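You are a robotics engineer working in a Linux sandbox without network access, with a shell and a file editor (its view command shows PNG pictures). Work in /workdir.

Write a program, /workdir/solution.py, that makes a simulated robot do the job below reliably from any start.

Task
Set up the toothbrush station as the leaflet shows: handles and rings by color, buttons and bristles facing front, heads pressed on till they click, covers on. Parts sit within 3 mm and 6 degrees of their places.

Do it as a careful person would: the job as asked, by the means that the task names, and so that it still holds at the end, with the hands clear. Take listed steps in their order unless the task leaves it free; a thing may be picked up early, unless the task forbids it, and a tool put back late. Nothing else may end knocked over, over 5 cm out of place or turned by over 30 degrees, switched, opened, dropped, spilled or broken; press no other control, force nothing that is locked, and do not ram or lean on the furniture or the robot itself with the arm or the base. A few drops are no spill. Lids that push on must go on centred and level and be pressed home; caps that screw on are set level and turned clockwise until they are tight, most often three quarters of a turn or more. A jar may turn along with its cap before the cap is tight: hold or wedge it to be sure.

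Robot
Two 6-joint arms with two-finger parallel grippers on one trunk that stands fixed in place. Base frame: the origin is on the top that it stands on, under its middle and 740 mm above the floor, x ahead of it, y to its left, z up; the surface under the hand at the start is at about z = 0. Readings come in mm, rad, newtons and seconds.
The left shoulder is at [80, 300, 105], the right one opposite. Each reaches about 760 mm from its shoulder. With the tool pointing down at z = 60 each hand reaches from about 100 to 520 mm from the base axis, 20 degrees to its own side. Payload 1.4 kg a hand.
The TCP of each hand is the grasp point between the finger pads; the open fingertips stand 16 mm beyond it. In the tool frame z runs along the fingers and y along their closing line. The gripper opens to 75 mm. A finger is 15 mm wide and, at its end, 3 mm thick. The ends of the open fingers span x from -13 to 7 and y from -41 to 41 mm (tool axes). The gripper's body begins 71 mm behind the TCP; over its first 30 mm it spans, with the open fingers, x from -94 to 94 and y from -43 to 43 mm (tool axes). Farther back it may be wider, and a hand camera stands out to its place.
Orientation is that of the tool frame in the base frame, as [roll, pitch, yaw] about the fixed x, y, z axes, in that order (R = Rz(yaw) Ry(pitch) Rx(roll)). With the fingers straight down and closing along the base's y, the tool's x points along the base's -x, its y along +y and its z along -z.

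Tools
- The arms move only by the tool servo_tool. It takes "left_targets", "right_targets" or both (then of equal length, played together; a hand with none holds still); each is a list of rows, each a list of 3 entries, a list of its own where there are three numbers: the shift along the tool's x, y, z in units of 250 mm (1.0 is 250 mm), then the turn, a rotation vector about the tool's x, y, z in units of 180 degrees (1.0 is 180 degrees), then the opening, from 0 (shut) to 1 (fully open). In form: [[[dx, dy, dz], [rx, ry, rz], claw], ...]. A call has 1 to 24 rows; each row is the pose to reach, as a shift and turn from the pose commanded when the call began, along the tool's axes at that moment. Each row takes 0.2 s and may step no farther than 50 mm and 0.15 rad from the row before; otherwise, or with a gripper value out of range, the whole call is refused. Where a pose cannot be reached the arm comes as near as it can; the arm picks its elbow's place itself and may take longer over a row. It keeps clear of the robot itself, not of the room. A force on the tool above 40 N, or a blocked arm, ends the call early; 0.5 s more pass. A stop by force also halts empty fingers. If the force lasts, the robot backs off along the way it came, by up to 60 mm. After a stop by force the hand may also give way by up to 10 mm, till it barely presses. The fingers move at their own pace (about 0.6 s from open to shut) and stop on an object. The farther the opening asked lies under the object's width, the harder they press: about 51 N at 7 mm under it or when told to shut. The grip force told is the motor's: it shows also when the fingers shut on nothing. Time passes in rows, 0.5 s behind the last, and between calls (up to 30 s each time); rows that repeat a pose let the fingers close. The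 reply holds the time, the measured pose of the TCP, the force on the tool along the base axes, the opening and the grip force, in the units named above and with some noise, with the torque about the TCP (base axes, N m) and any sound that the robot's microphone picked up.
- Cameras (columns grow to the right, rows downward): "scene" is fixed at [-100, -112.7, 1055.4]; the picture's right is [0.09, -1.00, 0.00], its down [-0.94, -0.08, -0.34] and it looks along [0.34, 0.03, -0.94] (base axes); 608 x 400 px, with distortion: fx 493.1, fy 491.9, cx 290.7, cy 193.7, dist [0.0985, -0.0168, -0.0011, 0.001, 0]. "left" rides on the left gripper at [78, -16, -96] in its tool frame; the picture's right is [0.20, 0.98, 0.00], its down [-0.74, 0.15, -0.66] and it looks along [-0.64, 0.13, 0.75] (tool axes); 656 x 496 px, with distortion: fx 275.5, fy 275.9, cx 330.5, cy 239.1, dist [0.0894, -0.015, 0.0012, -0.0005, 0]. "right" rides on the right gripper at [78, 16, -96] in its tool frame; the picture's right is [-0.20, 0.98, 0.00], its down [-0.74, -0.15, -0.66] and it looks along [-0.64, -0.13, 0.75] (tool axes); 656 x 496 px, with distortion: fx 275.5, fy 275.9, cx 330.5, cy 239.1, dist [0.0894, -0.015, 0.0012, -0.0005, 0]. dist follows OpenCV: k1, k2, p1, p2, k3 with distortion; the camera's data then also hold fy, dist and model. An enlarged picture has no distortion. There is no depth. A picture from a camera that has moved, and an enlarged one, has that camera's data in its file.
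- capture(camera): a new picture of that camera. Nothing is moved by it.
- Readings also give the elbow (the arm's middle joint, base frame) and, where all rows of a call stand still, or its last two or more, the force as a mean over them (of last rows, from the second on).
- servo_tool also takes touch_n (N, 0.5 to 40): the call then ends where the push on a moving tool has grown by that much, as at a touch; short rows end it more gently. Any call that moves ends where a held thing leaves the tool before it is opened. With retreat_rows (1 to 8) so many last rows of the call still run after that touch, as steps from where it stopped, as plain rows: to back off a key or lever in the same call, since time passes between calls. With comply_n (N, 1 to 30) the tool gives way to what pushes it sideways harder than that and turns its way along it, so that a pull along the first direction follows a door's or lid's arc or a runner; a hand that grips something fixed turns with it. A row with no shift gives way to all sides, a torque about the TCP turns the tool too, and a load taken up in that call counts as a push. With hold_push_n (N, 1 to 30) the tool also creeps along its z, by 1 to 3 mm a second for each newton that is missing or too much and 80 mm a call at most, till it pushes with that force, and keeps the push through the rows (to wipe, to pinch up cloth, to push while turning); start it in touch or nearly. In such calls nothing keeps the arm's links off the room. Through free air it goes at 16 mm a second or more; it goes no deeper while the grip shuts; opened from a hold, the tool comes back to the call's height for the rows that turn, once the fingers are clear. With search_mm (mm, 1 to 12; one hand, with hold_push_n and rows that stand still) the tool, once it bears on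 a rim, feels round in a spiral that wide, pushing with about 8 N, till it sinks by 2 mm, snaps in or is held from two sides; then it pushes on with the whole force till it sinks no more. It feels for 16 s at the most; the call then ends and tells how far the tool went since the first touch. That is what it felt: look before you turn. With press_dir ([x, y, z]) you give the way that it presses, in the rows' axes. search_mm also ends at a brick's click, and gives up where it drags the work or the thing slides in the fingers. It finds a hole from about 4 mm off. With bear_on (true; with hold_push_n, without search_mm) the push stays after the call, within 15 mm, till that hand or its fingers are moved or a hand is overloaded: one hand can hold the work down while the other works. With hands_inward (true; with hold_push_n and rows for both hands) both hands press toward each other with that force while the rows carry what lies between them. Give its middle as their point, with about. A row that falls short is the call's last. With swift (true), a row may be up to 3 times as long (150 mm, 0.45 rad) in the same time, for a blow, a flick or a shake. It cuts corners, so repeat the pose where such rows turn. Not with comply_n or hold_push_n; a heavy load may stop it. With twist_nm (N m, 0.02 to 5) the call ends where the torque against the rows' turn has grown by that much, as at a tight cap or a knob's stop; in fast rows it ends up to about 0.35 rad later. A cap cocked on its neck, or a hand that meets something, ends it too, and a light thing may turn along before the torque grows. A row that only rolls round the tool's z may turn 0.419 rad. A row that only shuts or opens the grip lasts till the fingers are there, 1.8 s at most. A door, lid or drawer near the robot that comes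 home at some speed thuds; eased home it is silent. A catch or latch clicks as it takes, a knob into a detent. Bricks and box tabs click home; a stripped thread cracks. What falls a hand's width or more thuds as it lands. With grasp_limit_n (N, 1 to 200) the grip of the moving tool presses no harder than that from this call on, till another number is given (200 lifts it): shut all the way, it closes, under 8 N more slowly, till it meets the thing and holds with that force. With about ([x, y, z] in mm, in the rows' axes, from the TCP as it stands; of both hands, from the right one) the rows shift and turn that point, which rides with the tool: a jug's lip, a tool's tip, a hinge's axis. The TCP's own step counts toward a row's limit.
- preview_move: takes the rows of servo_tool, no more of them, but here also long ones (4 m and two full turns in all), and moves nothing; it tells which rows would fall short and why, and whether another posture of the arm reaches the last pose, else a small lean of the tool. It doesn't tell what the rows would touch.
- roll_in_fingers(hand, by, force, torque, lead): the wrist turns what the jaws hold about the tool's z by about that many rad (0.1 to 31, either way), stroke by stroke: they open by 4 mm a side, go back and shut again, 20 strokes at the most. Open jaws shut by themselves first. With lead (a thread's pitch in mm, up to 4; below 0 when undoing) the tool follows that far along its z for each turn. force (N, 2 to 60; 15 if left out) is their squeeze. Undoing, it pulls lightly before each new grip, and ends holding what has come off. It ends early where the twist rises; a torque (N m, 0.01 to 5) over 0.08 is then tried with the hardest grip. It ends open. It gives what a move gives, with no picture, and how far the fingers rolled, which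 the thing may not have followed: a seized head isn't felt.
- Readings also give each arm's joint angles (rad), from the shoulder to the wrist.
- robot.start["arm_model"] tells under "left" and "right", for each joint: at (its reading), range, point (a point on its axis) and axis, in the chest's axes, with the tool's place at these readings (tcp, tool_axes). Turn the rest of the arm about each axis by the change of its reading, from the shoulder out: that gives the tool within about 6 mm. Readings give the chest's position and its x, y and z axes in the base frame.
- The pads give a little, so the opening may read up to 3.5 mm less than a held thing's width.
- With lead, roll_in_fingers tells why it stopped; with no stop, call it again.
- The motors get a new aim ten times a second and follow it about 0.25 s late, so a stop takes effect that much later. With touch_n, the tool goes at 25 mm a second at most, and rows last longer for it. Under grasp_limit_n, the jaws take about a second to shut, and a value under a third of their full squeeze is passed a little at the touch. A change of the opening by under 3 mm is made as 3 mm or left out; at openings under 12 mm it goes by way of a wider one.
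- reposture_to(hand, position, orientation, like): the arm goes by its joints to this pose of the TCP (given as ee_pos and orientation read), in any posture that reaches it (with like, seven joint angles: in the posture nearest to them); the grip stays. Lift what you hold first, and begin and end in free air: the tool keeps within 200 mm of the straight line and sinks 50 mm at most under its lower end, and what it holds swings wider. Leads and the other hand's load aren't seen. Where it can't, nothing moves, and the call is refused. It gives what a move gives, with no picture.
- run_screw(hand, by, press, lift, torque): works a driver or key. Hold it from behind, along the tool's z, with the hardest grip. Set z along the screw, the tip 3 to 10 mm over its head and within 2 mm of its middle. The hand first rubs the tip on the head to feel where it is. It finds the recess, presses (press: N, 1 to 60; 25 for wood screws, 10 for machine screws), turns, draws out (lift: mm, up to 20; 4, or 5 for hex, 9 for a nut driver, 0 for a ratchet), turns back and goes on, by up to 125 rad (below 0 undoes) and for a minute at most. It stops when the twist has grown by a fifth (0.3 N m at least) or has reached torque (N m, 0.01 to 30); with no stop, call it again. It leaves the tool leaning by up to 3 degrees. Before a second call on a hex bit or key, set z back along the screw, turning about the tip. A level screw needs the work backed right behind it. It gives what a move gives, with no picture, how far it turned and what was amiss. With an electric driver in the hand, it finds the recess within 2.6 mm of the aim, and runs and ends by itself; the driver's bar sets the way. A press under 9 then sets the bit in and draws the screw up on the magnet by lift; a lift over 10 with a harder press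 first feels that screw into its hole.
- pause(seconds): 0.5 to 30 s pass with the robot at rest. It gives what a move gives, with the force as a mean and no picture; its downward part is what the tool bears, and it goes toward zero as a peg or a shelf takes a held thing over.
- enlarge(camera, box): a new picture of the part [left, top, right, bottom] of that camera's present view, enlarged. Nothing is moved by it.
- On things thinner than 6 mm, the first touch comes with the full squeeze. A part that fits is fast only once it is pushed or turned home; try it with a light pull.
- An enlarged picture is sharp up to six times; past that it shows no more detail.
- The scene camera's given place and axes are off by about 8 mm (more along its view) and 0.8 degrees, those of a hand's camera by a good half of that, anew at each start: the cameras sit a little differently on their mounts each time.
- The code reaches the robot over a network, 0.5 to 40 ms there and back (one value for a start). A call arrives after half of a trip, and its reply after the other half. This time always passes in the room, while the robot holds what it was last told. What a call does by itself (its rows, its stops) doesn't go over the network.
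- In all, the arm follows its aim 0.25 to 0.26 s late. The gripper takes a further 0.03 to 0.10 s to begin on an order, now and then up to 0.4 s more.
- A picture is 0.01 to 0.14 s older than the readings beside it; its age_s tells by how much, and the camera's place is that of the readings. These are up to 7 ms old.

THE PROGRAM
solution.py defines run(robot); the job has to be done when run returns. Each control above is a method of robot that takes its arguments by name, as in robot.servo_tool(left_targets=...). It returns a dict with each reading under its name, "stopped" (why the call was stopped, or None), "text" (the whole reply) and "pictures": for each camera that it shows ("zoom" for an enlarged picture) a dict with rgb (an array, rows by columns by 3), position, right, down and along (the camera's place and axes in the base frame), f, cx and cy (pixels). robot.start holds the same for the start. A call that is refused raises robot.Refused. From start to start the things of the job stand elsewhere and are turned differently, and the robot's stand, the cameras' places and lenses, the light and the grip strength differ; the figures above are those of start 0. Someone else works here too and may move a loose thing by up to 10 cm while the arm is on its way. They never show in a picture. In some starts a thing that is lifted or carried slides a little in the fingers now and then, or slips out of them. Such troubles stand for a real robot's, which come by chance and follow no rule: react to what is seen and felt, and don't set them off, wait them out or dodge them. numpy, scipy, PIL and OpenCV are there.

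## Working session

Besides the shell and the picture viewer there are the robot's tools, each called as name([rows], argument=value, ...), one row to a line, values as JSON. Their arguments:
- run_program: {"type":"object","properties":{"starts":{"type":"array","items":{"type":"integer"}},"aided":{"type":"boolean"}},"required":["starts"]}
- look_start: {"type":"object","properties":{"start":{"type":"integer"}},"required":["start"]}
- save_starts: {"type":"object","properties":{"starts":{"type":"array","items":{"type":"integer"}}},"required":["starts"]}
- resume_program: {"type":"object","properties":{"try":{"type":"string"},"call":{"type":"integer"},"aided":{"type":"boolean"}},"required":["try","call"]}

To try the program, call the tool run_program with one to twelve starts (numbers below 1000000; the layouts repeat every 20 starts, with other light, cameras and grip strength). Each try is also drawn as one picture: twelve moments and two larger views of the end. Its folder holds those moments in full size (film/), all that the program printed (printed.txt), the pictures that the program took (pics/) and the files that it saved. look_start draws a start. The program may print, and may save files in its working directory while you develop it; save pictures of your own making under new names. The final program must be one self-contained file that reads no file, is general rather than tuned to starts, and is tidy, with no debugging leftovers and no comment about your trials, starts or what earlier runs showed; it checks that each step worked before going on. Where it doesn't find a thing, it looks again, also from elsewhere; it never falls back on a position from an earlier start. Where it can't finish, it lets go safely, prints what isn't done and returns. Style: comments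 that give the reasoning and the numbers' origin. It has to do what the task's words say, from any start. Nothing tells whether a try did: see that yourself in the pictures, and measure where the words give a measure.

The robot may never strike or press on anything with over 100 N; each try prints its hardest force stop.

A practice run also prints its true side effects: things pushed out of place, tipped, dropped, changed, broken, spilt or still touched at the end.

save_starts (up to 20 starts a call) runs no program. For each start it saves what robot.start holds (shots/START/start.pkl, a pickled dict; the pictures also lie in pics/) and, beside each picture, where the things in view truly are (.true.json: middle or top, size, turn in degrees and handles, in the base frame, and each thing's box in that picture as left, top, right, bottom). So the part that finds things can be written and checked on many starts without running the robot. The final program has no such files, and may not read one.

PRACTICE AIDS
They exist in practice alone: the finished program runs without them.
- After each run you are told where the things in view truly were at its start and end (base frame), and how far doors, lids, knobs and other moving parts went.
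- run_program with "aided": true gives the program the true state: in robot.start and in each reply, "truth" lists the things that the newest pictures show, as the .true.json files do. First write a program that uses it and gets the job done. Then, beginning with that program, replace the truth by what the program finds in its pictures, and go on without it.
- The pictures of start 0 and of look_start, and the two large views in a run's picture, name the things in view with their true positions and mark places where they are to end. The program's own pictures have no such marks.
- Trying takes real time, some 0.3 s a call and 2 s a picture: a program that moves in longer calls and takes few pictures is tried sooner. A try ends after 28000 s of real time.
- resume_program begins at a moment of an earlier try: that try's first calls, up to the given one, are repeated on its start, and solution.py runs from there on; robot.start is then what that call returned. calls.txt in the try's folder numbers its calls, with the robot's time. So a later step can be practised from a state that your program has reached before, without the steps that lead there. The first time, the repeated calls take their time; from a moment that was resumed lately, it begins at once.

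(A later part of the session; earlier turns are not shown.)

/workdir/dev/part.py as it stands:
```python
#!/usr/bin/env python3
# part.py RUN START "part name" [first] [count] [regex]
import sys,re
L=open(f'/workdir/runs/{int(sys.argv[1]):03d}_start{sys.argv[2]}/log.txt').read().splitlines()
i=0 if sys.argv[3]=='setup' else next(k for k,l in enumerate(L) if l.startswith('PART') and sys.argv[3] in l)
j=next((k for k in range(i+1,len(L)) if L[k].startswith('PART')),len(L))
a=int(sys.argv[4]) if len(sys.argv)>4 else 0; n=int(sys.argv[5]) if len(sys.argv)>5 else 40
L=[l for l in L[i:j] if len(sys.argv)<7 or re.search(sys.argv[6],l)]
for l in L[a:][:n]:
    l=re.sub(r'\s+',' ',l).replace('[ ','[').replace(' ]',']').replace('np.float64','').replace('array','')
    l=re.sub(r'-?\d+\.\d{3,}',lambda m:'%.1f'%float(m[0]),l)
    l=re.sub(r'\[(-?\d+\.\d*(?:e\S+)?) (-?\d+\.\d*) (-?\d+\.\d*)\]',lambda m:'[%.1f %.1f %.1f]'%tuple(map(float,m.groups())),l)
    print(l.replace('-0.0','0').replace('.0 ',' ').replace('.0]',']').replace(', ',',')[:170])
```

```bash
cd /workdir && cat src/h_station.py src/g_bench.py
```

```text
# ----------------------------------------------------------------------------------------------
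# Step 1: the station
# ----------------------------------------------------------------------------------------------
def survey_handles(bench):
    """Finds the handles, and from their row the tray."""
    arm = bench.left
    for handle in bench.handles:
        handle.pose, handle.lost = None, True
    views = ((370, 190), -10), ((370, 110), -20), ((360, 280), 0), ((370, 190), -45), ((370, 190), 25)
    for lenient, (point, azimuth) in itertools.product((False, True), views):
        bench.lenient, missing = lenient, [handle for handle in bench.handles if handle.pose is None]
        if missing and bench.view(arm, np.array([*point, 50.0]), 190, azimuth, 28):
            scan(bench, arm, missing, np.array([380.0, 190, 0]), 220)
    feet = [handle.pose[:3, 3] for handle in bench.handles if handle.pose is not None]
    if len(feet) < 4:
        raise Trouble("the handles can't be found")
    feet = np.array(sorted(feet, key=lambda foot: -foot[1]))
    row = feet[3] - feet[0]
    tray = bench.tray.pose = upright(feet.mean(0) * [1, 1, 0], np.degrees(np.arctan2(row[1], row[0])))
    # Bins and cloths stand some way past the tray's left rim.
    bench.zones["bins"] = Thing([Piece(slab((300, 400), (0, 150), at=(-335, -60)))], tray)
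    bench.zones["brushes"] = Thing([Piece(slab((220, 28), (0, 146))), Piece(slab((200, 16), (0, 71), at=(0, -64))),
                                    Piece(slab((250, 130), (0, 35), at=(0, -150)))], tray)


def survey(bench, arm, parts, zone_name, views):
    """Finds parts, so that the hands can keep clear of them, and drops the zone that stood in for them.

    Each view is a point, the hand's distance from it, and its turn from the shoulder's azimuth."""
    bench.lenient = False
    for point, distance, turn in views:
        missing = [part for part in parts if part.pose is None]
        if missing and bench.view(arm, point, distance, bench.radial(arm, point) + turn, 15):
            scan(bench, arm, missing, bench.home_of(missing[0]), 210)
    bench.lenient = True
    for part in parts:
        if part.pose is None:
            with contextlib.suppress(Lost):  # it may show once others are out of the way
                search(bench, part)
    del bench.zones[zone_name]


def station_goal(bench):
    """Where the station is best worked on: its front along the tray's right rim."""
    rim = carry(bench.tray.pose, [[125, 37, 0], [125, -213, 0]])[:, 1].min()
    # 15 mm from the rim, and as near as keeps it 30 mm from the trunk's foot, which is 50 mm in radius.
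    beside = np.clip(15 - rim, 0, 50)
    return upright([135 + np.sqrt(80 ** 2 - beside ** 2), rim - 85.0, 0], 180)


def pull_along(arm, path):
    """Takes the hand through a level path against the friction of what it drags."""
    lag, twist = np.zeros(3), 0.0
    # The soft wrist trails by up to 15 mm and 8 degrees: each stretch makes up for the last one's lag.
    for goals in [path[i:i + 4] for i in range(1, len(path), 4)] + [path[-1:]] * 3:
        pull = 3 * unit((goals[-1][:3, 3] - arm.tool[:3, 3]) * [1, 1, 0])
        if arm.move(*[pose(T[:3, 3] + lag, rot(twist * UP) @ T[:3, :3]) for T in goals], step=20, force=pull):
            return
        log('  drag',goals[-1][:3,3]-arm.tool[:3,3],np.degrees(rotvec(goals[-1][:3,:3]@arm.tool[:3,:3].T)),arm.force,round(arm.opening,1))
        lag = np.clip(lag + 0.7 * (goals[-1][:3, 3] - arm.tool[:3, 3]) * [1, 1, 0], -20, 20)
        twist = np.clip(twist + 0.7 * rotvec(goals[-1][:3, :3] @ arm.tool[:3, :3].T)[2], -0.2, 0.2)


def drag_station(bench, waypoints):
    """Grips the station's bar with the right hand and slides it toward the last waypoint, as far as
    the wrist can roll."""
    arm, station = bench.right, bench.station
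    path = [station.pose]
    for waypoint in waypoints:
        distance, angle = gap(path[-1], waypoint)
        path += [blend(path[-1], waypoint, share)
                 for share in np.linspace(0, 1, int(max(distance / 12, angle / 0.09)) + 2)[1:]]
    # The tips go 15 mm down the bar's sides, which keeps them 4 mm over the fence.
    grips = [hand_pose(ROW_MIDDLE + UP, azimuth, 0) for azimuth in (0, 180)]
    space = bench.space(arm, [station, bench.zones.get("station")])

    def steps(grip):
        for i, where in enumerate(path):
            q, mark = space.comfortable(where @ grip)
            if mark < 0.3 or space.clearance(q, 60 if i else 75) < 5:
                return i
        return len(path)

    grip = max(grips, key=steps)
    path = path[:steps(grip)]
    if len(path) < 2:
        raise Trouble("the station's bar can't be gripped")
    bench.travel(arm, shifted(station.pose @ grip, 55 * UP), 75)
    seen = Thing(STATION, station.pose)
    picture = arm.look()
    fit([(picture, seen)], [Freedom(seen, (5, 5, 3), (1, 1, 2), carry(seen.pose, ROW_MIDDLE))], (6, 4, 2, 1))
    if picture.support(seen)[0] < 0.5:
        return
    goal = upright(seen.pose[:3, 3], yaw_of(seen.pose)) @ grip
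    arm.settle(shifted(goal, 25 * UP), within=2)
    # A grip that is wider than the bar has caught the fence after all.
    for rise in (0, 4):
        arm.grip(75)
        arm.move(shifted(goal, rise * UP), step=8)
        arm.grip(0)
        if arm.opening < 60:
            break
    log('gripped',arm.opening, seen.pose[:3,3],station.pose[:3,3],len(path))
    bench.last_drag = len(bench.sightings)
    if abs(arm.opening - 56) < 5:
        with contextlib.suppress(Blocked):
            pull_along(arm, [shifted(where @ grip, (arm.tool[2, 3] - (path[0] @ grip)[2, 3]) * UP) for where in path])
        station.pose = upright((arm.tool @ inverse(grip))[:3, 3] * [1, 1, 0], yaw_of(arm.tool @ inverse(grip)))
    arm.relax()
    arm.grip(75)
    arm.move(shifted(arm.tool, 55 * UP), step=15)


def place_station(bench):
    """Slides the station on the table until it faces the brush tray."""
    goal = station_goal(bench)
    # Turning, it sweeps a circle of 152 mm: that fits between the trays, the trunk and the leaflet.
    hub = np.array([240.0, goal[1, 3] - 77.0, 0])
    for attempt in range(8):
        now = bench.station.pose
        distance, angle = gap(now, goal)
        log('station',now[:3,3],yaw_of(now),'goal',goal[:3,3])
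        # The soft arm can't make the last small corrections, and the work doesn't depend on them.
        if distance < 6 + 2 * attempt and angle < np.radians(3 + attempt / 2):
            return
        turning = [upright(hub, yaw_of(now)), upright(hub, 180)] if angle > np.radians(12) else []
        with contextlib.suppress(Blocked):  # the next grip goes on from wherever this one has got to
            drag_station(bench, turning + [goal])
        bench.locate_station(bench.right)
    raise Trouble("the station can't be turned toward the tray")


def fetch_station_back(bench):
    """Slides the station back if it has been moved while it is still empty. Loaded, it is worked on where it is."""
    if not any(part.seated for part in bench.parts) and gap(bench.station.pose, station_goal(bench))[0] > 30:
        bench.park(bench.left)
        place_station(bench)
        bench.park(bench.right)


def set_up(bench):
    left, right = bench.arms
    if not bench.wake(right, [(260, -110), (260, -40), (260, -200), (200, -110), (320, -110)]):
        raise Trouble("the station can't be found")
    bench.calibrate(right, [(130, -45, 20), (130, 45, 20), (150, 0, 42), (90, 0, 8)])
    bench.park(right)
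    bench.wake(left, [carry(bench.station.pose, ROW_MIDDLE)[:2] + [0, shift] for shift in (0, 60, 120)])
    bench.calibrate(left, [(170, -30, 35), (150, 25, 30)])
    for arm in (right, left, right):
        if not bench.tied:
            bench.park(bench.other(arm))
            bench.locate_station(arm)
    bench.park(right)
    survey_handles(bench)
    bench.park(left)
    place_station(bench)
    survey(bench, right, bench.sundries, "sundries",
           [(SUNDRIES_GROUND + [*shift, 30], 165, turn) for shift, turn in
            (((15, 20), 0), ((15, -80), 0), ((-60, 70), -35), ((40, -20), 35), ((-50, -90), 25), ((0, 110), -35))])
    del bench.zones["station"]
    bench.calibrate(left, [(130, -20, 20), (140, -45, 38), (120, 25, 25), (70, -10, 30)])
    fetch_station_back(bench)
    survey_handles(bench)  # again, now that the arm is known better
    survey(bench, left, bench.rings + bench.covers + bench.heads, "brushes",
           [(carry(bench.tray.pose, [*place, 20]), 140, turn) for place, turn in
            (((0, -115), 15), ((0, -30), 15), ((-50, -170), -30), ((50, -170), 40), ((-70, -90), 20), ((70, -90), 0))])


# ----------------------------------------------------------------------------------------------
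# The bench: both arms, what is known of the things, and the moves that all steps share
# ----------------------------------------------------------------------------------------------
PARKS = {"left": hand_pose([280, 320, 230], 0, 20), "right": hand_pose([270, -370, 190], -20, 15)}
SUNDRIES_GROUND = np.array([285.0, -470.0, 0.0])  # the right half of the table, within the right arm's reach


class Bench:
    lenient = False  # set after failures: a part may be hard to make out in this light, or hemmed in

    def __init__(self, robot):
        self.left, self.right = self.arms = [Arm(robot, side) for side in ("left", "right")]
        self.sightings, self.last_drag = [], 0  # the number of sightings before the station was last dragged
        self.station, self.tray = Thing(STATION, None), Thing(TRAY, None)
        self.handles = [Handle(colour, self.station) for colour in COLOURS]
        self.rings = [Ring(handle) for handle in self.handles]
        self.heads = [Head(handle) for handle in self.handles]
        self.covers = [Cover(head) for head in self.heads]
        insert = Insert(self.station)
        self.sundries = [insert, Tumbler(insert), Paste(insert), Floss(insert)]
        self.steps = [self.handles, self.rings, self.heads, self.covers] + [[part] for part in self.sundries]
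        self.parts = sum(self.steps, [])  # in the leaflet's order
        # Zones stand in for things until they have been found, and for the leaflet's easel.
        self.zones = {
            "trunk": Thing([Piece(lathe((0, 100), (45, 100), count=12)), Piece(lathe((0, 50), (900, 50), count=12))],
                           np.eye(4)),
            "leaflet": zone((400, 600), (-750, -140), 300, 0.58),
            "leaflet's end": zone((445, 600), (-140, -100), 300, 0.58),
            "brushes": zone((330, 430), (-20, 420), 146),
            "sundries": zone((190, 370), (-660, -290), 92),
            "station": zone((120, 440), (-350, 400), 72),
        }

    @property
    def things(self):
        """What has been found."""
        return [thing for thing in [self.station, self.tray] + self.parts if thing.pose is not None]

    @property
    def standard(self):
        """The support with which a part counts as recognised."""
        return 0.52 if self.lenient else 0.62

    def stack(self, part):
        """The seated parts of the brush to which a part belongs, or of the insert."""
        def root(member):
            return member if member.carrier is self.station else root(member.carrier)
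        return [other for other in self.parts if other.seated and other is not part and root(other) is root(part)]

    def touching(self, part):
        """A part and the things that the fingers come too near for a clearance check when they seat it."""
        return [part] + ([part.carrier] if part in self.sundries else self.stack(part))

    def other(self, arm):
        return self.right if arm is self.left else self.left

    def nearer(self, point):
        """The arm that serves a place: the row of brushes parts their grounds."""
        return self.right if point[1] < carry(self.station.pose, ROW_MIDDLE)[1] - 20 else self.left

    def on_tray(self, point):
        x, y, _ = carry(inverse(self.tray.pose), point)
        return abs(x) < 123 and -211 < y < 35

    def home_of(self, part):
        """The middle of the ground on which to begin looking for a part that hasn't been seen yet."""
        return SUNDRIES_GROUND if part in self.sundries else carry(self.tray.pose, [0, -100, 0])

    def make_way(self, arm):
        """Parks the other arm if it is on this arm's ground."""
        other = self.other(arm)
        if self.nearer(other.tool[:3, 3] - 30 * heading(-90 if arm is self.right else 90)) is arm:
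            self.park(other)

    def space(self, arm, ignoring=(), extra=(), alone=False):
        """The arm's surroundings, the other arm among them unless that is yet to make way."""
        other = self.other(arm)
        things = self.things + list(self.zones.values()) + list(extra)
        things.append(Thing([Piece(lathe((0, 100), (140, 100), count=12))], pose(other.chain.base)))
        if not alone:
            tool, joints, _ = other.links(other.q)
            things += fingers_at(tool, other.opening) + [Thing(PALM + [CAMERAS[other.side]], tool)]
            things.append(Thing([beam(joints[i], joints[i + 1], 42) for i in range(1, 5)], np.eye(4)))
        load = None if arm.load is None or arm.load in ignoring else Thing(arm.load.pieces, arm.hold)
        things = [thing for thing in things if thing not in [arm.load, *ignoring]]
        return Space(arm, things, load, 1.2 if self.lenient else 4.0)

    def travel(self, arm, goal, opening=None, yielding=False):
        """Takes the hand to a pose on a clear way. The other arm yields if it is in that way."""
        def way(least):
            space = self.space(arm)
            return space.route(q, arm.opening) if space.clearance(q, arm.opening) > least else None

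        arm.correction = np.eye(4)
        q, mark = self.space(arm).comfortable(goal)
        if mark < -1:
            raise Blocked("the %s arm can't reach %s" % (arm.side, goal[:3, 3].round()))
        # The fingers travel at the narrower of their two openings.
        if opening is not None and opening < arm.opening - 3:
            arm.grip(opening)
        # A goal is planned to be clear, but for the millimetres by which the things have been measured anew.
        least = max(-6, min(5, self.space(arm, alone=True).clearance(q, arm.opening) - 1))
        route = way(least)
        if route is None and not yielding:
            self.park(self.other(arm), yielding=True)
            route = way(least)
        if route is None:
            raise Blocked("the %s arm finds no clear way" % arm.side)
        stopped = arm.run_through(route)
        if stopped:
            raise Blocked("the %s arm was stopped on its way: %s" % (arm.side, stopped))
        if opening is not None and opening > arm.opening + 3:
            arm.grip(opening)

    def park(self, arm, yielding=False):
        if gap(arm.tool, PARKS[arm.side])[0] > 20:
            self.travel(arm, PARKS[arm.side], yielding=yielding)

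    def radial(self, arm, point):
        offset = point - arm.chain.base
        return np.degrees(np.arctan2(offset[1], offset[0]))

    def view(self, arm, point, distance, azimuth=None, tilt=20):
        """Points the open hand at a point from about that distance and attitude; False if it can't."""
        azimuth = self.radial(arm, point) if azimuth is None else azimuth
        space, options = self.space(arm), []
        for turn, lean, more in itertools.product((0, -15, 15, -35, 35, -65, 65), (0, 8, -8, 16, -16, 25, -25),
                                                  (0, -25, 30, 70, -50)):
            T = hand_pose(point, azimuth + turn, tilt + lean) @ pose([10, 0, -distance - more])
            options.append((abs(turn) / 50 + abs(lean) / 25 + abs(more) / 60 + 2 * space.shouldered(T, point), [T]))
        choice = space.best(options, 75, least=12)
        if choice:
            with contextlib.suppress(Blocked):
                self.travel(arm, choice.poses[0], 75)
                return True
        return False

    # ------------------------------------------------------------------------------------------
    @property
    def tied(self):
        """Whether both arms have seen the station at one place. Only that tells how their shoulders are turned."""
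        return bool(set.intersection(*({seen.place for seen in self.sightings if seen.arm is arm} for arm in self.arms)))

    def sight_station(self, arm, picture):
        """Looks for the station in a picture and adds it to the calibration. True if it was there."""
        where = find_station(picture, [Thing(part.pieces, inverse(self.station.pose) @ part.pose)
                                       for part in self.handles + self.sundries if part.seated])
        if where is None:
            return False
        # Before it is calibrated an arm may misplace the station by 25 mm, later by a third of that.
        tolerance = 10 if sum(seen.arm is arm for seen in self.sightings) >= 4 else 25
        ends, since_drag = [SOCKETS["blue"], SOCKETS["orange"]], self.sightings[self.last_drag:]
        new = Sighting(arm, inverse(picture.pose) @ where, len(self.sightings))
        # Found where this arm saw it last, it has stood still in between, whatever the other arm made of it.
        for seen in [seen for seen in since_drag if seen.arm is arm][-1:] + since_drag[-1:] * self.tied:
            if max(map(apart, carry(where, ends), carry(seen.pose, ends))) < tolerance:
                for later in since_drag[since_drag.index(seen):] + [new]:
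                    later.place = seen.place
                break
        self.sightings.append(new)
        where = fit_offsets(self.arms, self.sightings)
        for part in self.parts:
            if part.seated:
                part.pose = where @ inverse(self.station.pose) @ part.pose
        self.station.pose = where
        log('  sight',arm.side,[seen.place for seen in self.sightings],where[:3,3],np.degrees(arm.offsets))
        return True

    def calibrate(self, arm, attitudes):
        """Views the station with these (distance, azimuth from the shoulder's, tilt) in turn."""
        seen = 0
        for distance, turn, tilt in attitudes:
            middle = carry(self.station.pose, ROW_MIDDLE)
            if self.view(arm, middle, distance, self.radial(arm, middle) + turn, tilt):
                seen += self.sight_station(arm, arm.look())
        return seen

    def wake(self, arm, places):
        """Raises the hand, finds its camera's mount and colour cast, and looks for the station."""
        start = arm.tool
        inward = unit((arm.chain.base - start[:3, 3]) * [1, 1, 0])
        # The left fingers start beside the handles, so up comes first; the right ones, near the leaflet.
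        arm.move(hand_pose(start[:3, 3] + 75 * UP + (30 if arm is self.right else 0) * inward, 0, 18), step=20)
        pictures = [Picture(arm.robot.start["pictures"][arm.side], None)]
        for place in places:
            if self.view(arm, np.array([*place, BAR_TOP]), 170, tilt=15):
                pictures.append(arm.look())
                fit_mount(arm, pictures)
                pictures[-1].pose = arm.tool @ arm.mount
                where = find_station(pictures[-1])
                if where is not None:
                    cast = cast_of(pictures[-1], where)
                    arm.white = arm.white if cast is None else cast
                    return self.sight_station(arm, pictures[-1])
        return False

    def locate_station(self, arm):
        """Finds the station anew, starting where it was last seen."""
        middle = carry(self.station.pose, ROW_MIDDLE)
        for shift, turn in (((0, 0), 0), ((0, 0), 30), ((0, -80), -25), ((70, 30), 0), ((-70, 30), 0)):
            point = middle + [*shift, 0]
            if self.view(arm, point, 150, self.radial(arm, point) + turn) and self.sight_station(arm, arm.look()):
                return
        raise Trouble("the station can't be found")
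```

```bash
cd /workdir && for s in 108 109 110; do echo == $s; cut -c1-200 runs/039_start$s/log.txt | head -48 | grep -v "^    [~^]"; done
```

```text
== 108
  sight right [0] [ 304.71 -149.05    0.  ] [-0.   -0.93 -0.02 -1.99 -1.07  0.41]
  sight right [0, 0] [ 311.   -146.91    0.  ] [ 0.    0.59 -0.73 -3.08 -0.01  2.46]
  sight right [0, 0, 0] [ 308.78 -146.      0.  ] [ 0.    0.18 -0.45 -3.27 -0.51  2.41]
  sight right [0, 0, 0, 0] [ 309.2  -145.52    0.  ] [ 0.    0.24 -0.49 -3.33 -0.52  2.64]
  sight right [0, 0, 0, 0, 0] [ 309.34 -145.36    0.  ] [ 0.02  0.26 -0.46 -3.42 -0.45  2.85]
  sight left [0, 0, 0, 0, 0, 5] [ 301.36 -143.07    0.  ] [-0.    0.34  0.06 -0.4   1.51 -0.64]
  sight left [0, 0, 0, 0, 0, 5, 5] [ 301.84 -142.09    0.  ] [-0.    0.35 -0.1   0.    2.03  0.68]
  sight left [0, 0, 0, 0, 0, 5, 5, 5] [ 299.66 -141.51    0.  ] [-0.   -0.34  1.24 -0.66  1.64  0.21]
  sight right [0, 0, 0, 0, 0, 0, 0, 0, 0] [ 308.   -142.09    0.  ] [ 0.65  0.31 -0.48 -3.49 -0.47  3.33]
  round 0 of 0 [0. 0. 0.] [0. 0. 0.] [] 0 25
  scan blue handle [404. 176.] 0.7 (array([407.62, 178.23,   2.77]), -86) 26
  scan pink handle [400. 292.] 0.75 (array([400.43, 294.49,   5.13]), -89) 27
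  scan green handle [406. 118.] 0.54 (array([408.53, 118.41,   2.95]), -88) 28
  scan orange handle [404. 234.] 0.65 (array([407.5 , 236.13,   2.89]), -87) 29
Traceback (most recent call last):
ValueError: not enough values to unpack (expected 2, got 0)

During handling of the above exception, another exception occurred:

Traceback (most recent call last):
  File "solution.py", line 2536, in run
    try: f(robot)
         ~^^^^^^^
  File "solution.py", line 2587, in run
    spy=Spy(robot); _run(spy); log('END',spy.n,spy.last.get('clock'))
                    ~~~~^^^^^
  File "solution.py", line 2494, in run
    set_up(bench)
  File "solution.py", line 2581, in set_up
    if bench.station.pose is None: _set_up(bench); checkpoint(bench,'setup')
                                   ~~~~~~~^^^^^^^
  File "solution.py", line 1868, in set_up
    survey_handles(bench)
  File "solution.py", line 1727, in survey_handles
    scan(bench, arm, missing, np.array([380.0, 190, 0]), 220)
  File "solution.py", line 1616, in scan
    picture, missing, tried = picture or look_round(bench, arm, around, wanted), list(wanted), set()
                                         ~~~~~~~~~~^^^^^^^^^^^^^^^^^^^^^^^^^^^^
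  File "solution.py", line 1586, in look_round
    on_tray = [part for part in loose if part.pose[2, 3] < 10 and bench.on_tray(part.pose[:3, 3])]
                                                                  ~~~~~~~~~~~~~^^^^^^^^^^^^^^^^^^
  File "solution.py", line 1372, in on_tray
== 109
  sight right [0] [ 254.06 -132.23    0.  ] [-0.   -0.12  0.39 -0.69  1.2  -0.51]
  sight right [0, 0] [ 253.08 -136.19    0.  ] [-0.   -0.45  0.47 -0.37  2.02  1.18]
  sight right [0, 0, 0] [ 250.55 -137.19    0.  ] [-0.   -0.81  0.45 -0.07  1.79  0.99]
  sight right [0, 0, 0, 0] [ 248.04 -138.      0.  ] [-0.   -1.26  0.81  0.08  1.51 -0.05]
  sight right [0, 0, 0, 0, 0] [ 248.29 -137.72    0.  ] [-0.01 -1.13  0.77 -0.02  1.5   0.14]
  sight left [0, 0, 0, 0, 0, 5] [ 260.93 -128.89    0.  ] [-0.    0.01 -0.36 -1.32  0.84 -0.38]
  sight left [0, 0, 0, 0, 0, 5, 5] [ 258.78 -132.36    0.  ] [ 0.    0.34 -0.83 -1.54 -0.07 -1.72]
  sight left [0, 0, 0, 0, 0, 5, 5, 5] [ 258.45 -132.66    0.  ] [-0.    0.16 -0.32 -1.92 -0.26 -2.08]
  sight right [0, 0, 0, 0, 0, 0, 0, 0, 0] [ 251.86 -140.6     0.  ] [-1.   -0.92  0.66 -0.05  1.59  1.01]
  round 0 of 0 [0. 0. 0.] [0. 0. 0.] [] 0 25
  scan blue handle [408. 158.] 0.71 (array([410.94, 158.37,   2.95]), -90) 26
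  scan pink handle [412. 276.] 0.57 (array([411.35, 276.81,   4.65]), 15) 27
  scan pink handle [456. 288.] 0.24 (array([433.72, 281.54,   2.1 ]), -42) 28
  scan green handle [408.  98.] 0.81 (array([410.81,  98.01,   2.05]), -92) 29
  scan orange handle [408. 216.] 0.62 (array([414.31, 218.08,   3.11]), -89) 30
  scan orange handle [598.  94.] 0.24 (array([593.56,  96.11,   2.12]), -139) 31
  scan orange handle [344. 214.] 0.16 (array([349.32, 214.26,   4.75]), -126) 32
  scan orange handle [494. 218.] 0.23 (array([494.56, 215.8 ,   4.77]), -96) 33
Traceback (most recent call last):
ValueError: not enough values to unpack (expected 2, got 0)

During handling of the above exception, another exception occurred:

Traceback (most recent call last):
  File "solution.py", line 2536, in run
    try: f(robot)
         ~^^^^^^^
  File "solution.py", line 2587, in run
    spy=Spy(robot); _run(spy); log('END',spy.n,spy.last.get('clock'))
                    ~~~~^^^^^
  File "solution.py", line 2494, in run
    set_up(bench)
  File "solution.py", line 2581, in set_up
    if bench.station.pose is None: _set_up(bench); checkpoint(bench,'setup')
                                   ~~~~~~~^^^^^^^
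  File "solution.py", line 1868, in set_up
    survey_handles(bench)
  File "solution.py", line 1727, in survey_handles
    scan(bench, arm, missing, np.array([380.0, 190, 0]), 220)
  File "solution.py", line 1616, in scan
    picture, missing, tried = picture or look_round(bench, arm, around, wanted), list(wanted), set()
                                         ~~~~~~~~~~^^^^^^^^^^^^^^^^^^^^^^^^^^^^
== 110
  sight right [0] [ 276.27 -104.55    0.  ] [-0.    0.39  0.34  0.45  0.07 -0.03]
  sight right [0, 0] [ 270.86 -106.51    0.  ] [-0.   -0.29  0.45  1.21 -0.44 -0.78]
  sight right [0, 0, 0] [ 269.37 -106.43    0.  ] [-0.   -0.52  0.58  1.28 -0.68 -1.02]
  sight right [0, 0, 0, 0] [ 270.44 -105.51    0.  ] [-0.   -0.12  0.31  1.25 -0.65 -1.44]
  sight right [0, 0, 0, 0, 0] [ 270.14 -105.26    0.  ] [-0.   -0.05  0.26  1.24 -0.68 -1.46]
  sight left [0, 0, 0, 0, 0, 5] [290.87 -91.     0.  ] [-0.   -0.96 -0.94 -0.9   2.03 -0.92]
  sight left [0, 0, 0, 0, 0, 5, 5] [293.1  -98.95   0.  ] [ 0.   -0.7  -0.7  -2.24  1.73 -2.06]
  sight left [0, 0, 0, 0, 0, 5, 5, 5] [ 295.69 -102.21    0.  ] [-0.    0.14 -1.44 -2.32  1.66 -2.46]
  sight right [0, 0, 0, 0, 0, 0, 0, 0, 0] [ 274.99 -110.89    0.  ] [-1.47 -0.14  0.33  1.22 -0.64 -1.75]
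  round 0 of 0 [0. 0. 0.] [0. 0. 0.] [] 0 25
  scan blue handle [402. 162.] 0.76 (array([402.85, 161.86,   2.72]), -92) 26
  scan pink handle [402. 278.] 0.78 (array([407.3 , 280.73,   3.24]), -92) 27
  scan green handle [400. 102.] 0.78 (array([401.3 , 101.63,   2.28]), -93) 28
  scan orange handle [402. 220.] 0.57 (array([407.07, 221.58,   2.15]), -91) 29
  scan orange handle [600.  80.] 0.23 (array([602.6 ,  83.5 ,   3.71]), -125) 30
  scan orange handle [484. 222.] 0.16 (array([478.33, 226.06,   3.84]), -126) 31
  scan orange handle [564.  88.] 0.21 (array([560.92,  96.93,   1.56]), -134) 32
Traceback (most recent call last):
ValueError: not enough values to unpack (expected 2, got 0)

During handling of the above exception, another exception occurred:

Traceback (most recent call last):
  File "solution.py", line 2536, in run
    try: f(robot)
         ~^^^^^^^
  File "solution.py", line 2587, in run
    spy=Spy(robot); _run(spy); log('END',spy.n,spy.last.get('clock'))
                    ~~~~^^^^^
  File "solution.py", line 2494, in run
    set_up(bench)
  File "solution.py", line 2581, in set_up
    if bench.station.pose is None: _set_up(bench); checkpoint(bench,'setup')
                                   ~~~~~~~^^^^^^^
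  File "solution.py", line 1868, in set_up
    survey_handles(bench)
  File "solution.py", line 1727, in survey_handles
    scan(bench, arm, missing, np.array([380.0, 190, 0]), 220)
  File "solution.py", line 1616, in scan
    picture, missing, tried = picture or look_round(bench, arm, around, wanted), list(wanted), set()
                                         ~~~~~~~~~~^^^^^^^^^^^^^^^^^^^^^^^^^^^^
  File "solution.py", line 1586, in look_round
```

```bash
cd /workdir && cat src/g_find.py
```

```text
# ----------------------------------------------------------------------------------------------
# Finding parts
# ----------------------------------------------------------------------------------------------
def extent(pieces, where, margin=0.0):
    corners = np.vstack([piece.corners for piece in pieces])
    low, high = corners.min(0) - margin, corners.max(0) + margin
    return carry(where, cube((low + high) / 2, (high - low) / 2))


def narrowing(doubt):
    """The reaches of a fit's rounds for a thing that may be doubt mm off."""
    return [reach for reach in (12, 9, 6, 4) if reach <= 1.3 * doubt] + [2.5, 1.5, 0.8, 0.6]


def blob_middle(part, where):
    return carry(where, np.mean(part.blob.heights) * UP + part.blob.ahead * FRONT)


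def find_front(picture, part, where, others, freedom):
    """A fit can lay a part's outline well and yet miss the marks on its front. The part is then tried in
    all turns, each time with a new freedom(thing). Returns the best pose."""
    def rating(seen):
        marks = picture.support(seen, others, [part.mark])[0]
        return marks + picture.support(seen, others)[0], marks, seen.pose

    best = rating(Thing(part.pieces, where))
    # 12 degrees are under 3 mm at the marks, which the first reach spans.
    for turn in sorted(range(-180, 180, 12), key=abs):
        if best[1] > 0.82:
            break
        seen = Thing(part.pieces, where @ upright((0, 0, 0), turn))
        if (seen.pose[:3, :3] @ FRONT) @ unit((picture.eye - where[:3, 3]) * [1, 1, 0]) > 0.25:
            spin = Freedom(seen, 0.01, (0.01, 0.01, 8), axes=where[:3, :3])
            fit([(picture, seen)], [freedom(seen), spin], (2.5, 1.5, 1.5, 0.8, 0.6), others)
            rival = rating(seen)
            best = rival if rival[0] > best[0] + 0.1 and rival[1] > 0.55 else best
    return best[2]


def identify(picture, part, poses, known):
    """Fits a part from each of the poses in turn. Returns the best support and pose."""
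    def freedom(thing):
        return Freedom(thing, (8, 8, 3), (1.5, 1.5, 15), blob_middle(part, thing.pose))

    def rating(where):
        share, count = picture.support(Thing(part.pieces, where), known, sheen=False)
        return share / part.plain * (count > 35 and lean_of(where) < 8)

    share, where = 0.0, poses[0]
    for i, guess in enumerate(poses):
        seen = Thing(part.pieces, guess)
        fit([(picture, seen)], [freedom(seen)], narrowing(part.blob.diameter / 2.6), known)
        share, where = max((share, where), (rating(seen.pose), seen.pose), key=first)
        if share > 0.9 or (i > 1 and share < 0.25):
            break
    if part.mark and share > 0.4:
        where = find_front(picture, part, where, known, freedom)
        share = rating(where)
    return share, upright(where[:3, 3], yaw_of(where))


def look_round(bench, arm, middle, but=()):
    """Takes a wide picture and lays it on the known things round a point.

    That corrects the arm in this posture, and brings the tray and the loose parts in view up to date."""
    picture, known = arm.look(), [thing for thing in bench.things if thing not in but]
    near = [thing for thing in known if thing is not arm.load and apart(thing.pose[:3, 3], middle) < 220
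            and picture.support(thing, known)[1] > 25]
    loose = [part for part in bench.parts if part in known and not part.seated and part is not arm.load]
    on_tray = [part for part in loose if part.pose[2, 3] < 10 and bench.on_tray(part.pose[:3, 3])]
    rigid = [picture] + picture.hand + [arm.load] * (arm.load is not None)
    begun, trials = poses_of(rigid + known), []
    # An arm can be farther off than the first reach: if most things are missed, the fit is begun from round about.
    for shift in [np.zeros(3)] + [13 * heading(azimuth) for azimuth in range(0, 360, 60) if len(near) > 2]:
        put_back(begun)
        camera = Freedom(rigid, 7, 0.7, middle)
        camera.move(np.r_[shift, 0, 0, 0])
        own = {part: Freedom(part, (2, 2, 1), (0.5, 0.5, 2)) for part in loose if part in near}
        # Only the station tells whether it is the tray or the camera that isn't where it was thought to be.
        tray = [Freedom([bench.tray] + on_tray, (3, 3, 0.5), (0.01, 0.01, 0.7), middle)] if (
            arm is bench.left and on_tray and bench.station in near) else []
        fit([(picture, thing) for thing in near], [camera, *tray, *own.values()], (11, 8, 5, 3, 2, 1), known)
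        sure = [thing for thing in near if picture.support(thing, known)[0] > 0.6]
        log('  round',len(sure),'of',len(near),camera.moved[:3],np.degrees(camera.moved[3:]),[f.moved[:3] for f in tray],round(max([np.linalg.norm(f.moved[:3]) for p,f in own.items() if p in sure],default=0),1),picture.n)
        unfounded = [own[part] for part in own if part not in sure]
        unfounded += tray * (bench.station not in sure or len(set(sure) & set(on_tray)) < 2) + [camera] * (not sure)
        for freedom in unfounded:
            freedom.move(-freedom.moved)
        trials.append((2 * len(sure) >= len(near), poses_of(rigid + known)))
        if trials[-1][0]:
            break
    put_back(max(trials, key=first)[1])
    arm.correct(picture)
    return picture


def scan(bench, arm, wanted, around, reach, picture=None):
    """Looks for parts from where the arm stands: patches of their paint in a wide picture, each then
    checked in an enlarged one. Returns the parts that weren't found."""
    picture, missing, tried = picture or look_round(bench, arm, around, wanted), list(wanted), set()
    for part in wanted:
        known = [thing for thing in bench.things if thing not in missing]
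        others = [thing for thing in known if isinstance(thing, Part)]

        def vacant(point):
            return all(apart(other.pose[:3, 3], point) > 15 for other in others)

        def unexplained(poses):
            middle = blob_middle(part, poses[0])
            return ((type(part), part.paint, *middle) not in tried and vacant(middle)
                    and not picture.hidden(middle[None], others)[0])

        for poses in itertools.islice(filter(unexplained, part.guesses(picture, around, reach)), 4):
            tried.add((type(part), part.paint, *blob_middle(part, poses[0])))
            close = arm.look(extent(part.pieces, poses[0], 14))
            share, where = identify(close, part, poses, known)
            log('  scan',part.name,poses[0][:2,3],round(share,2),where is not None and (where[:3,3],round(yaw_of(where))),close.n)
            if share > bench.standard and vacant(where[:3, 3]):
                part.pose, part.lost = where, False
                missing.remove(part)
                break
    return missing


def search(bench, part):
    """Finds a part anew: from over the place where it was last seen, then from round about."""
    last = part.pose[:3, 3] * [1, 1, 0] if part.pose is not None else bench.home_of(part)
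    arm = bench.nearer(last)
    bench.make_way(arm)
    ahead = unit(last - arm.chain.base)
    for forth, aside, turn in ((25, 0, 0), (25, -70, -25), (25, 70, 25), (110, 0, 0), (-60, 0, 35), (25, 0, -60),
                               (25, 0, 60)):
        point = last + forth * ahead + aside * np.cross(UP, ahead) + 20 * UP
        if bench.view(arm, point, 110 + part.height / 2, bench.radial(arm, point) + turn, 18):
            if not scan(bench, arm, [part], last, 170):
                return check_neighbours(bench, arm, part)
    raise Lost("the %s can't be found" % part.name)


def examine(bench, arm, part, doubt):
    """Refines the pose of a part that is within doubt mm of where it is thought to be, or that has slid
    down in the fingers. Returns its support."""
    def freedom(thing):
        return in_fingers(arm, thing, doubt) if held else Freedom(thing, (doubt, doubt, 2), (0.8, 0.8, 1.5 * doubt))

    def rating(where):
        return picture.support(Thing(part.pieces, where), others)[0] / part.plain

    held, others = arm.load is part, [thing for thing in bench.things if thing is not part]
    drops = [-drop * UP for drop in np.arange(0, min(46, part.height - part.tips[1]) if held else 1, 5)]
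    picture = arm.look(np.vstack([extent(part.pieces, shifted(part.pose, drop), doubt + 2) for drop in drops]))
    share, where = 0.0, part.pose
    # A fit can settle on the wrong edges, so a poor one is begun again from elsewhere.
    starts = [(drop, doubt) for drop in drops] + [(rise * UP, 0) for rise in (0, 2, -2)]
    for shift, reach in starts + [(0.8 * doubt * heading(azimuth), doubt) for azimuth in range(0, 360, 60)]:
        seen = Thing(part.pieces, shifted(part.pose, shift))
        fit([(picture, seen)], [freedom(seen)], narrowing(reach), others)
        share, where = max((share, where), (rating(seen.pose), seen.pose), key=first)
        if share > 0.85:
            break
    # Between shut fingers the marks lie in the dark.
    if part.mark and share > 0.4 and not held:
        where = find_front(picture, part, where, others, freedom)
        share = rating(where)
    log('  examine',part.name,where[:3,3],round(yaw_of(where),1),round(lean_of(where),1),'moved',where[:3,3]-part.pose[:3,3],np.degrees(rotvec(where[:3,:3]@part.pose[:3,:3].T)),round(share,2),shift.any(),picture.n)
    if share > 0.45:
        part.pose = where
        if held:
            arm.hold = inverse(arm.tool) @ part.pose
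    return share


def in_fingers(arm, thing, doubt):
    """How a held thing can move: hardly along the closing line, and it turns most easily round that."""
    return Freedom(thing, (doubt, 0.3 + doubt / 5, doubt), (doubt / 2, doubt, doubt / 2),
                   arm.tool[:3, 3], arm.tool[:3, :3])


def check_neighbours(bench, arm, part):
    """Finds again the loose parts near a part that are no longer where they were."""
    picture, gone = look_round(bench, arm, part.pose[:3, 3]), []
    for other in bench.parts:
        if other is part or other.seated or other.pose is None or gap(other.pose, part.pose)[0] > 200:
            continue
        middle, half = blob_middle(other, other.pose), other.blob.diameter / 2
        points = np.vstack([cube(middle, half + 3), middle])
        rest = [thing for thing in bench.parts if thing is not other and thing.pose is not None]
        if picture.shows(picture.project(points), 10).all() and not picture.hidden(points, rest).any():
            # Allowing for the arm's errors, some of its paint has to show within 10 mm.
            probes = middle + np.array(list(itertools.product((-10, -5, 0, 5, 10), repeat=3)))
            if np.nanmean(picture.painted(picture.project(probes), other.paint)) < 0.03:
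                gone.append(other)
    if gone:
        log('  gone',[other.name for other in gone],picture.n)
        for other in scan(bench, arm, gone, part.pose[:3, 3], 200, picture=picture):
            other.lost = True
```

```bash
cd /workdir && for d in runs/037_start* runs/039_start*; do echo -n "$(basename $d): "; grep "scan .* handle" $d/log.txt | head -12 | sed -E 's/.*scan (\w+) handle \[[^]]*\] ([0-9.]+).*, (-?[0-9]+)\) .*/\1:\2@\3/' | tr '\n' ' '; echo; done; cat dev/show.py; python3 dev/part.py 039 105 "drip insert" | cut -c1-190 | head -90
```

```text
037_start46: blue:0.88@-87 pink:0.82@-87 green:0.88@-89 orange:0.8@-88 blue:0.95@-89 pink:0.89@-88 green:0.97@-90 orange:0.86@-89 
037_start55: blue:0.87@-92 pink:0.8@-90 green:0.86@-92 orange:0.8@-90 blue:0.97@-91 pink:0.92@-90 green:0.99@-92 orange:0.9@-91 
037_start58: blue:0.87@-88 pink:0.8@-88 green:0.82@-88 orange:0.8@-89 blue:0.96@-89 pink:0.89@-88 green:0.9@-89 orange:0.89@-89 
037_start59: blue:0.85@-93 pink:0.84@-92 green:0.85@-94 orange:0.8@-93 blue:0.95@-93 pink:0.9@-92 green:0.91@-93 orange:0.92@-92 
037_start70: blue:0.76@-92 pink:0.72@-92 green:0.85@-91 orange:0.7@-92 blue:0.86@-92 pink:0.78@-92 green:0.95@-94 orange:0.78@-93 
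037_start74: blue:0.83@-94 pink:0.68@-90 green:0.78@-93 orange:0.69@-91 blue:0.88@-92 pink:0.89@-92 green:0.89@-92 orange:0.83@-92 
037_start76: blue:0.85@-91 pink:0.83@-91 green:0.83@-91 orange:0.81@-90 blue:0.96@-91 pink:0.75@-162 green:0.94@-92 orange:0.93@-91 
037_start82: blue:0.89@-91 pink:0.85@-90 green:0.79@-89 orange:0.74@-89 blue:0.96@-90 pink:0.94@-89 green:0.82@-88 orange:0.84@-89 
037_start85: blue:0.89@-88 pink:0.84@-87 green:0.89@-89 orange:0.79@-88 
037_start88: blue:0.88@-89 pink:0.82@-88 green:0.79@-89 orange:0.83@-89 blue:0.97@-89 pink:0.67@16 green:0.87@-90 orange:0.92@-89 
037_start91: blue:0.72@-95 pink:0.74@-93 green:0.71@-93 orange:0.75@-94 blue:0.8@-95 pink:0.77@-93 green:0.84@-94 orange:0.84@-93 
037_start93: blue:0.82@-92 pink:0.84@-92 green:0.84@-91 orange:0.78@-91 blue:0.93@-92 pink:0.92@-92 green:0.9@-91 orange:0.79@-91 
039_start100: blue:0.84@-88 pink:0.76@-90 green:0.79@-90 orange:0.75@-88 blue:0.93@-89 pink:0.84@-90 green:0.95@-90 orange:0.84@-89 
039_start101: blue:0.87@-91 pink:0.84@-90 green:0.84@-92 orange:0.82@-91 blue:0.98@-91 pink:0.91@-91 green:0.98@-92 orange:0.91@-91 
039_start102: blue:0.79@-90 pink:0.86@-90 green:0.81@-90 orange:0.85@-89 blue:0.82@-90 pink:0.95@-90 green:0.82@-90 orange:0.93@-89 
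039_start103: blue:0.74@-90 pink:0.68@-90 green:0.84@-90 orange:0.7@-90 blue:0.85@-90 pink:0.75@-89 green:0.91@-91 orange:0.76@-90 
039_start104: blue:0.85@-91 pink:0.8@-91 green:0.86@-92 orange:0.84@-91 blue:0.97@-92 pink:0.87@-91 green:0.94@-93 orange:0.96@-91 
039_start105: blue:0.82@-88 pink:0.75@-87 green:0.85@-88 orange:0.73@-88 blue:0.93@-88 pink:0.83@-87 green:0.97@-89 orange:0.8@-88 
039_start106: blue:0.87@-88 pink:0.84@-88 green:0.88@-89 orange:0.81@-89 blue:0.98@-89 pink:0.94@-88 green:0.97@-89 orange:0.9@-88 
039_start107: blue:0.84@-88 pink:0.81@-88 green:0.85@-89 orange:0.8@-89 blue:0.99@-88 pink:0.9@-88 green:0.98@-90 orange:0.9@-88 
039_start108: blue:0.7@-86 pink:0.75@-89 green:0.54@-88 orange:0.65@-87 
039_start109: blue:0.71@-90 pink:0.57@15 pink:0.24@-42 green:0.81@-92 orange:0.62@-89 orange:0.24@-139 orange:0.16@-126 orange:0.23@-96 
039_start110: blue:0.76@-92 pink:0.78@-92 green:0.78@-93 orange:0.57@-91 orange:0.23@-125 orange:0.16@-126 orange:0.21@-134 
039_start111: blue:0.82@-93 pink:0.83@-92 green:0.85@-94 orange:0.85@-93 blue:0.9@-93 pink:0.9@-92 green:0.9@-95 orange:0.9@-93 
#!/usr/bin/env python3
# show.py RUN START cols width n1 n2 ...   (upright)
exec(open('/workdir/dev/env.py').read())
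from plot import *
run,start,cols,w=sys.argv[1:5]; w=int(w); ims=[]; al=looks(run,start); ns=[]
for a in sys.argv[5:]:
    lo,hi=(a.split('-')*2)[:2]; ns+=[n for n in al if int(lo)<=n<=int(hi)]
for n in ns:
    p=load(run,start,n); im=cv2.resize(overlay(p,[]),(w,w*496//656),interpolation=cv2.INTER_AREA)[::-1,::-1].copy(); cv2.putText(im,f'{n} {p.side[0]}',(5,20),0,.6,(0,255,255),2); ims.append(im)
grid(ims,int(cols)); print(ns)
PART drip insert
 restage right drip insert 5.8 ((90.0),(26.0)) [457 18 0] -120.0
 round 3 of 4 [-1.4 -1.7 1.5] [0.2 0 0] [] 1.3 895
 examine drip insert [241.2 -411.2 3.4] -102.8 0.4 moved [0 0 0.2] [-0.1 0 -0.1] 0.96 False 896
 examine drip insert [241.3 -411.3 3.4] -102.9 0.4 moved [0.2 -0.1 0] [0 0.1 -0.1] 0.96 False 900
 gripped 18.5 [-0.1 0.1 -0.8] ((-13.1),(26.2)) 37.9
 examine drip insert [240.1 -409.8 43.7] -103 1.4 moved [0.1 0.2 0.2] [0.2 0.1 0.1] 0.94 False 904
 round 0 of 0 [0 0 0] [0 0 0] [] 0 907
 examine drip insert [456.7 18.6 48.7] -119.9 0.3 moved [0.2 0 0] [0.1 -0.1 -0.1] 0.96 False 908
 plan 3.6 ((90.0),(34.0)) ((-91.3),(34.0))
 round 1 of 1 [1.2 -2.1 4.1] [-0.3 0.1 0] [] 0.2 919
 examine drip insert [456.9 18.6 0] -120 0.3 moved [0 0.1 0.1] [0 -0.1 0.1] 0.99 False 920
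 examine drip insert [455.8 18.2 -0.5] -120.2 0.4 moved [-1 -0.4 -0.6] [0.2 0.3 -0.2] 0.97 False 924
 gripped 20.4 [-0.6 -0.5 0.2] ((-30.3),(33.6)) 39.6
 examine drip insert [452.9 21.8 30.6] -120 2 moved [0.2 0.6 1.3] [0.1 0 0.2] 0.96 False 930
 examine drip insert [451.1 22.7 36.7] -120 2.8 moved [0 0.1 0] [0 0 0] 0.95 False 932
 post ((1.7),([132.04,-104. ,93.24]),((18.4),(32.0)))
 round 5 of 8 [-2 -1 -1.7] [0 0.4 0.4] [] 0 935
 watch [0.7 0.9 -0.2] 0.94 936
 TROUBLE the drip insert slipped out of the fingers 937
 round 1 of 1 [0.6 -0.6 5.5] [0.2 -0.6 0] [] 0 941
 scan drip insert [461.15 134.97] 0.25 (([475.19,125.24,9.78]),-132) 942
 round 5 of 6 [0.3 -3.7 2.6] [0.2 -0.2 0.1] [] 0 944
 scan drip insert [448.18 125.38] 0.18 (([454.88,120.52,1.41]),54) 945
 round 0 of 0 [0 0 0] [0 0 0] [] 0 947
 scan drip insert [449.06 137.91] 0.14 (([455.88,133.32,-0.87]),51) 948
 round 0 of 0 [0 0 0] [0 0 0] [] 0 950
 scan drip insert [449.54 131.01] 0.27 (([448.75,125.19,1.3]),-127) 951
 round 0 of 0 [0 0 0] [0 0 0] [] 0 953
 round 5 of 5 [-0.7 -5.9 3] [0.1 -0.2 0.2] [] 0 955
 scan drip insert [444.36 120.66] 0.25 (([438.59,120.89,8.63]),49) 956
 round 0 of 0 [0 0 0] [0 0 0] [] 0 958
 scan drip insert [442.73 127.11] 0.29 (([449.36,125.3 ,1.]),-126) 959
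 TROUBLE the drip insert can't be found 959
 round 1 of 1 [0.3 0.3 -1.3] [0.2 -0.4 0] [] 0 961
 scan drip insert [441.47 142.08] 0.18 (([450.91,121.05,5.48]),-126) 962
 round 5 of 6 [0.7 -3.9 2.4] [0.2 -0.2 0.1] [] 0 964
 scan drip insert [448.22 125.22] 0.16 (([453.23,122.53,3.3]),54) 965
 round 0 of 0 [0 0 0] [0 0 0] [] 0 967
 scan drip insert [448.18 136.31] 0.16 (([458.5 ,133.28,-5.36]),51) 968
```

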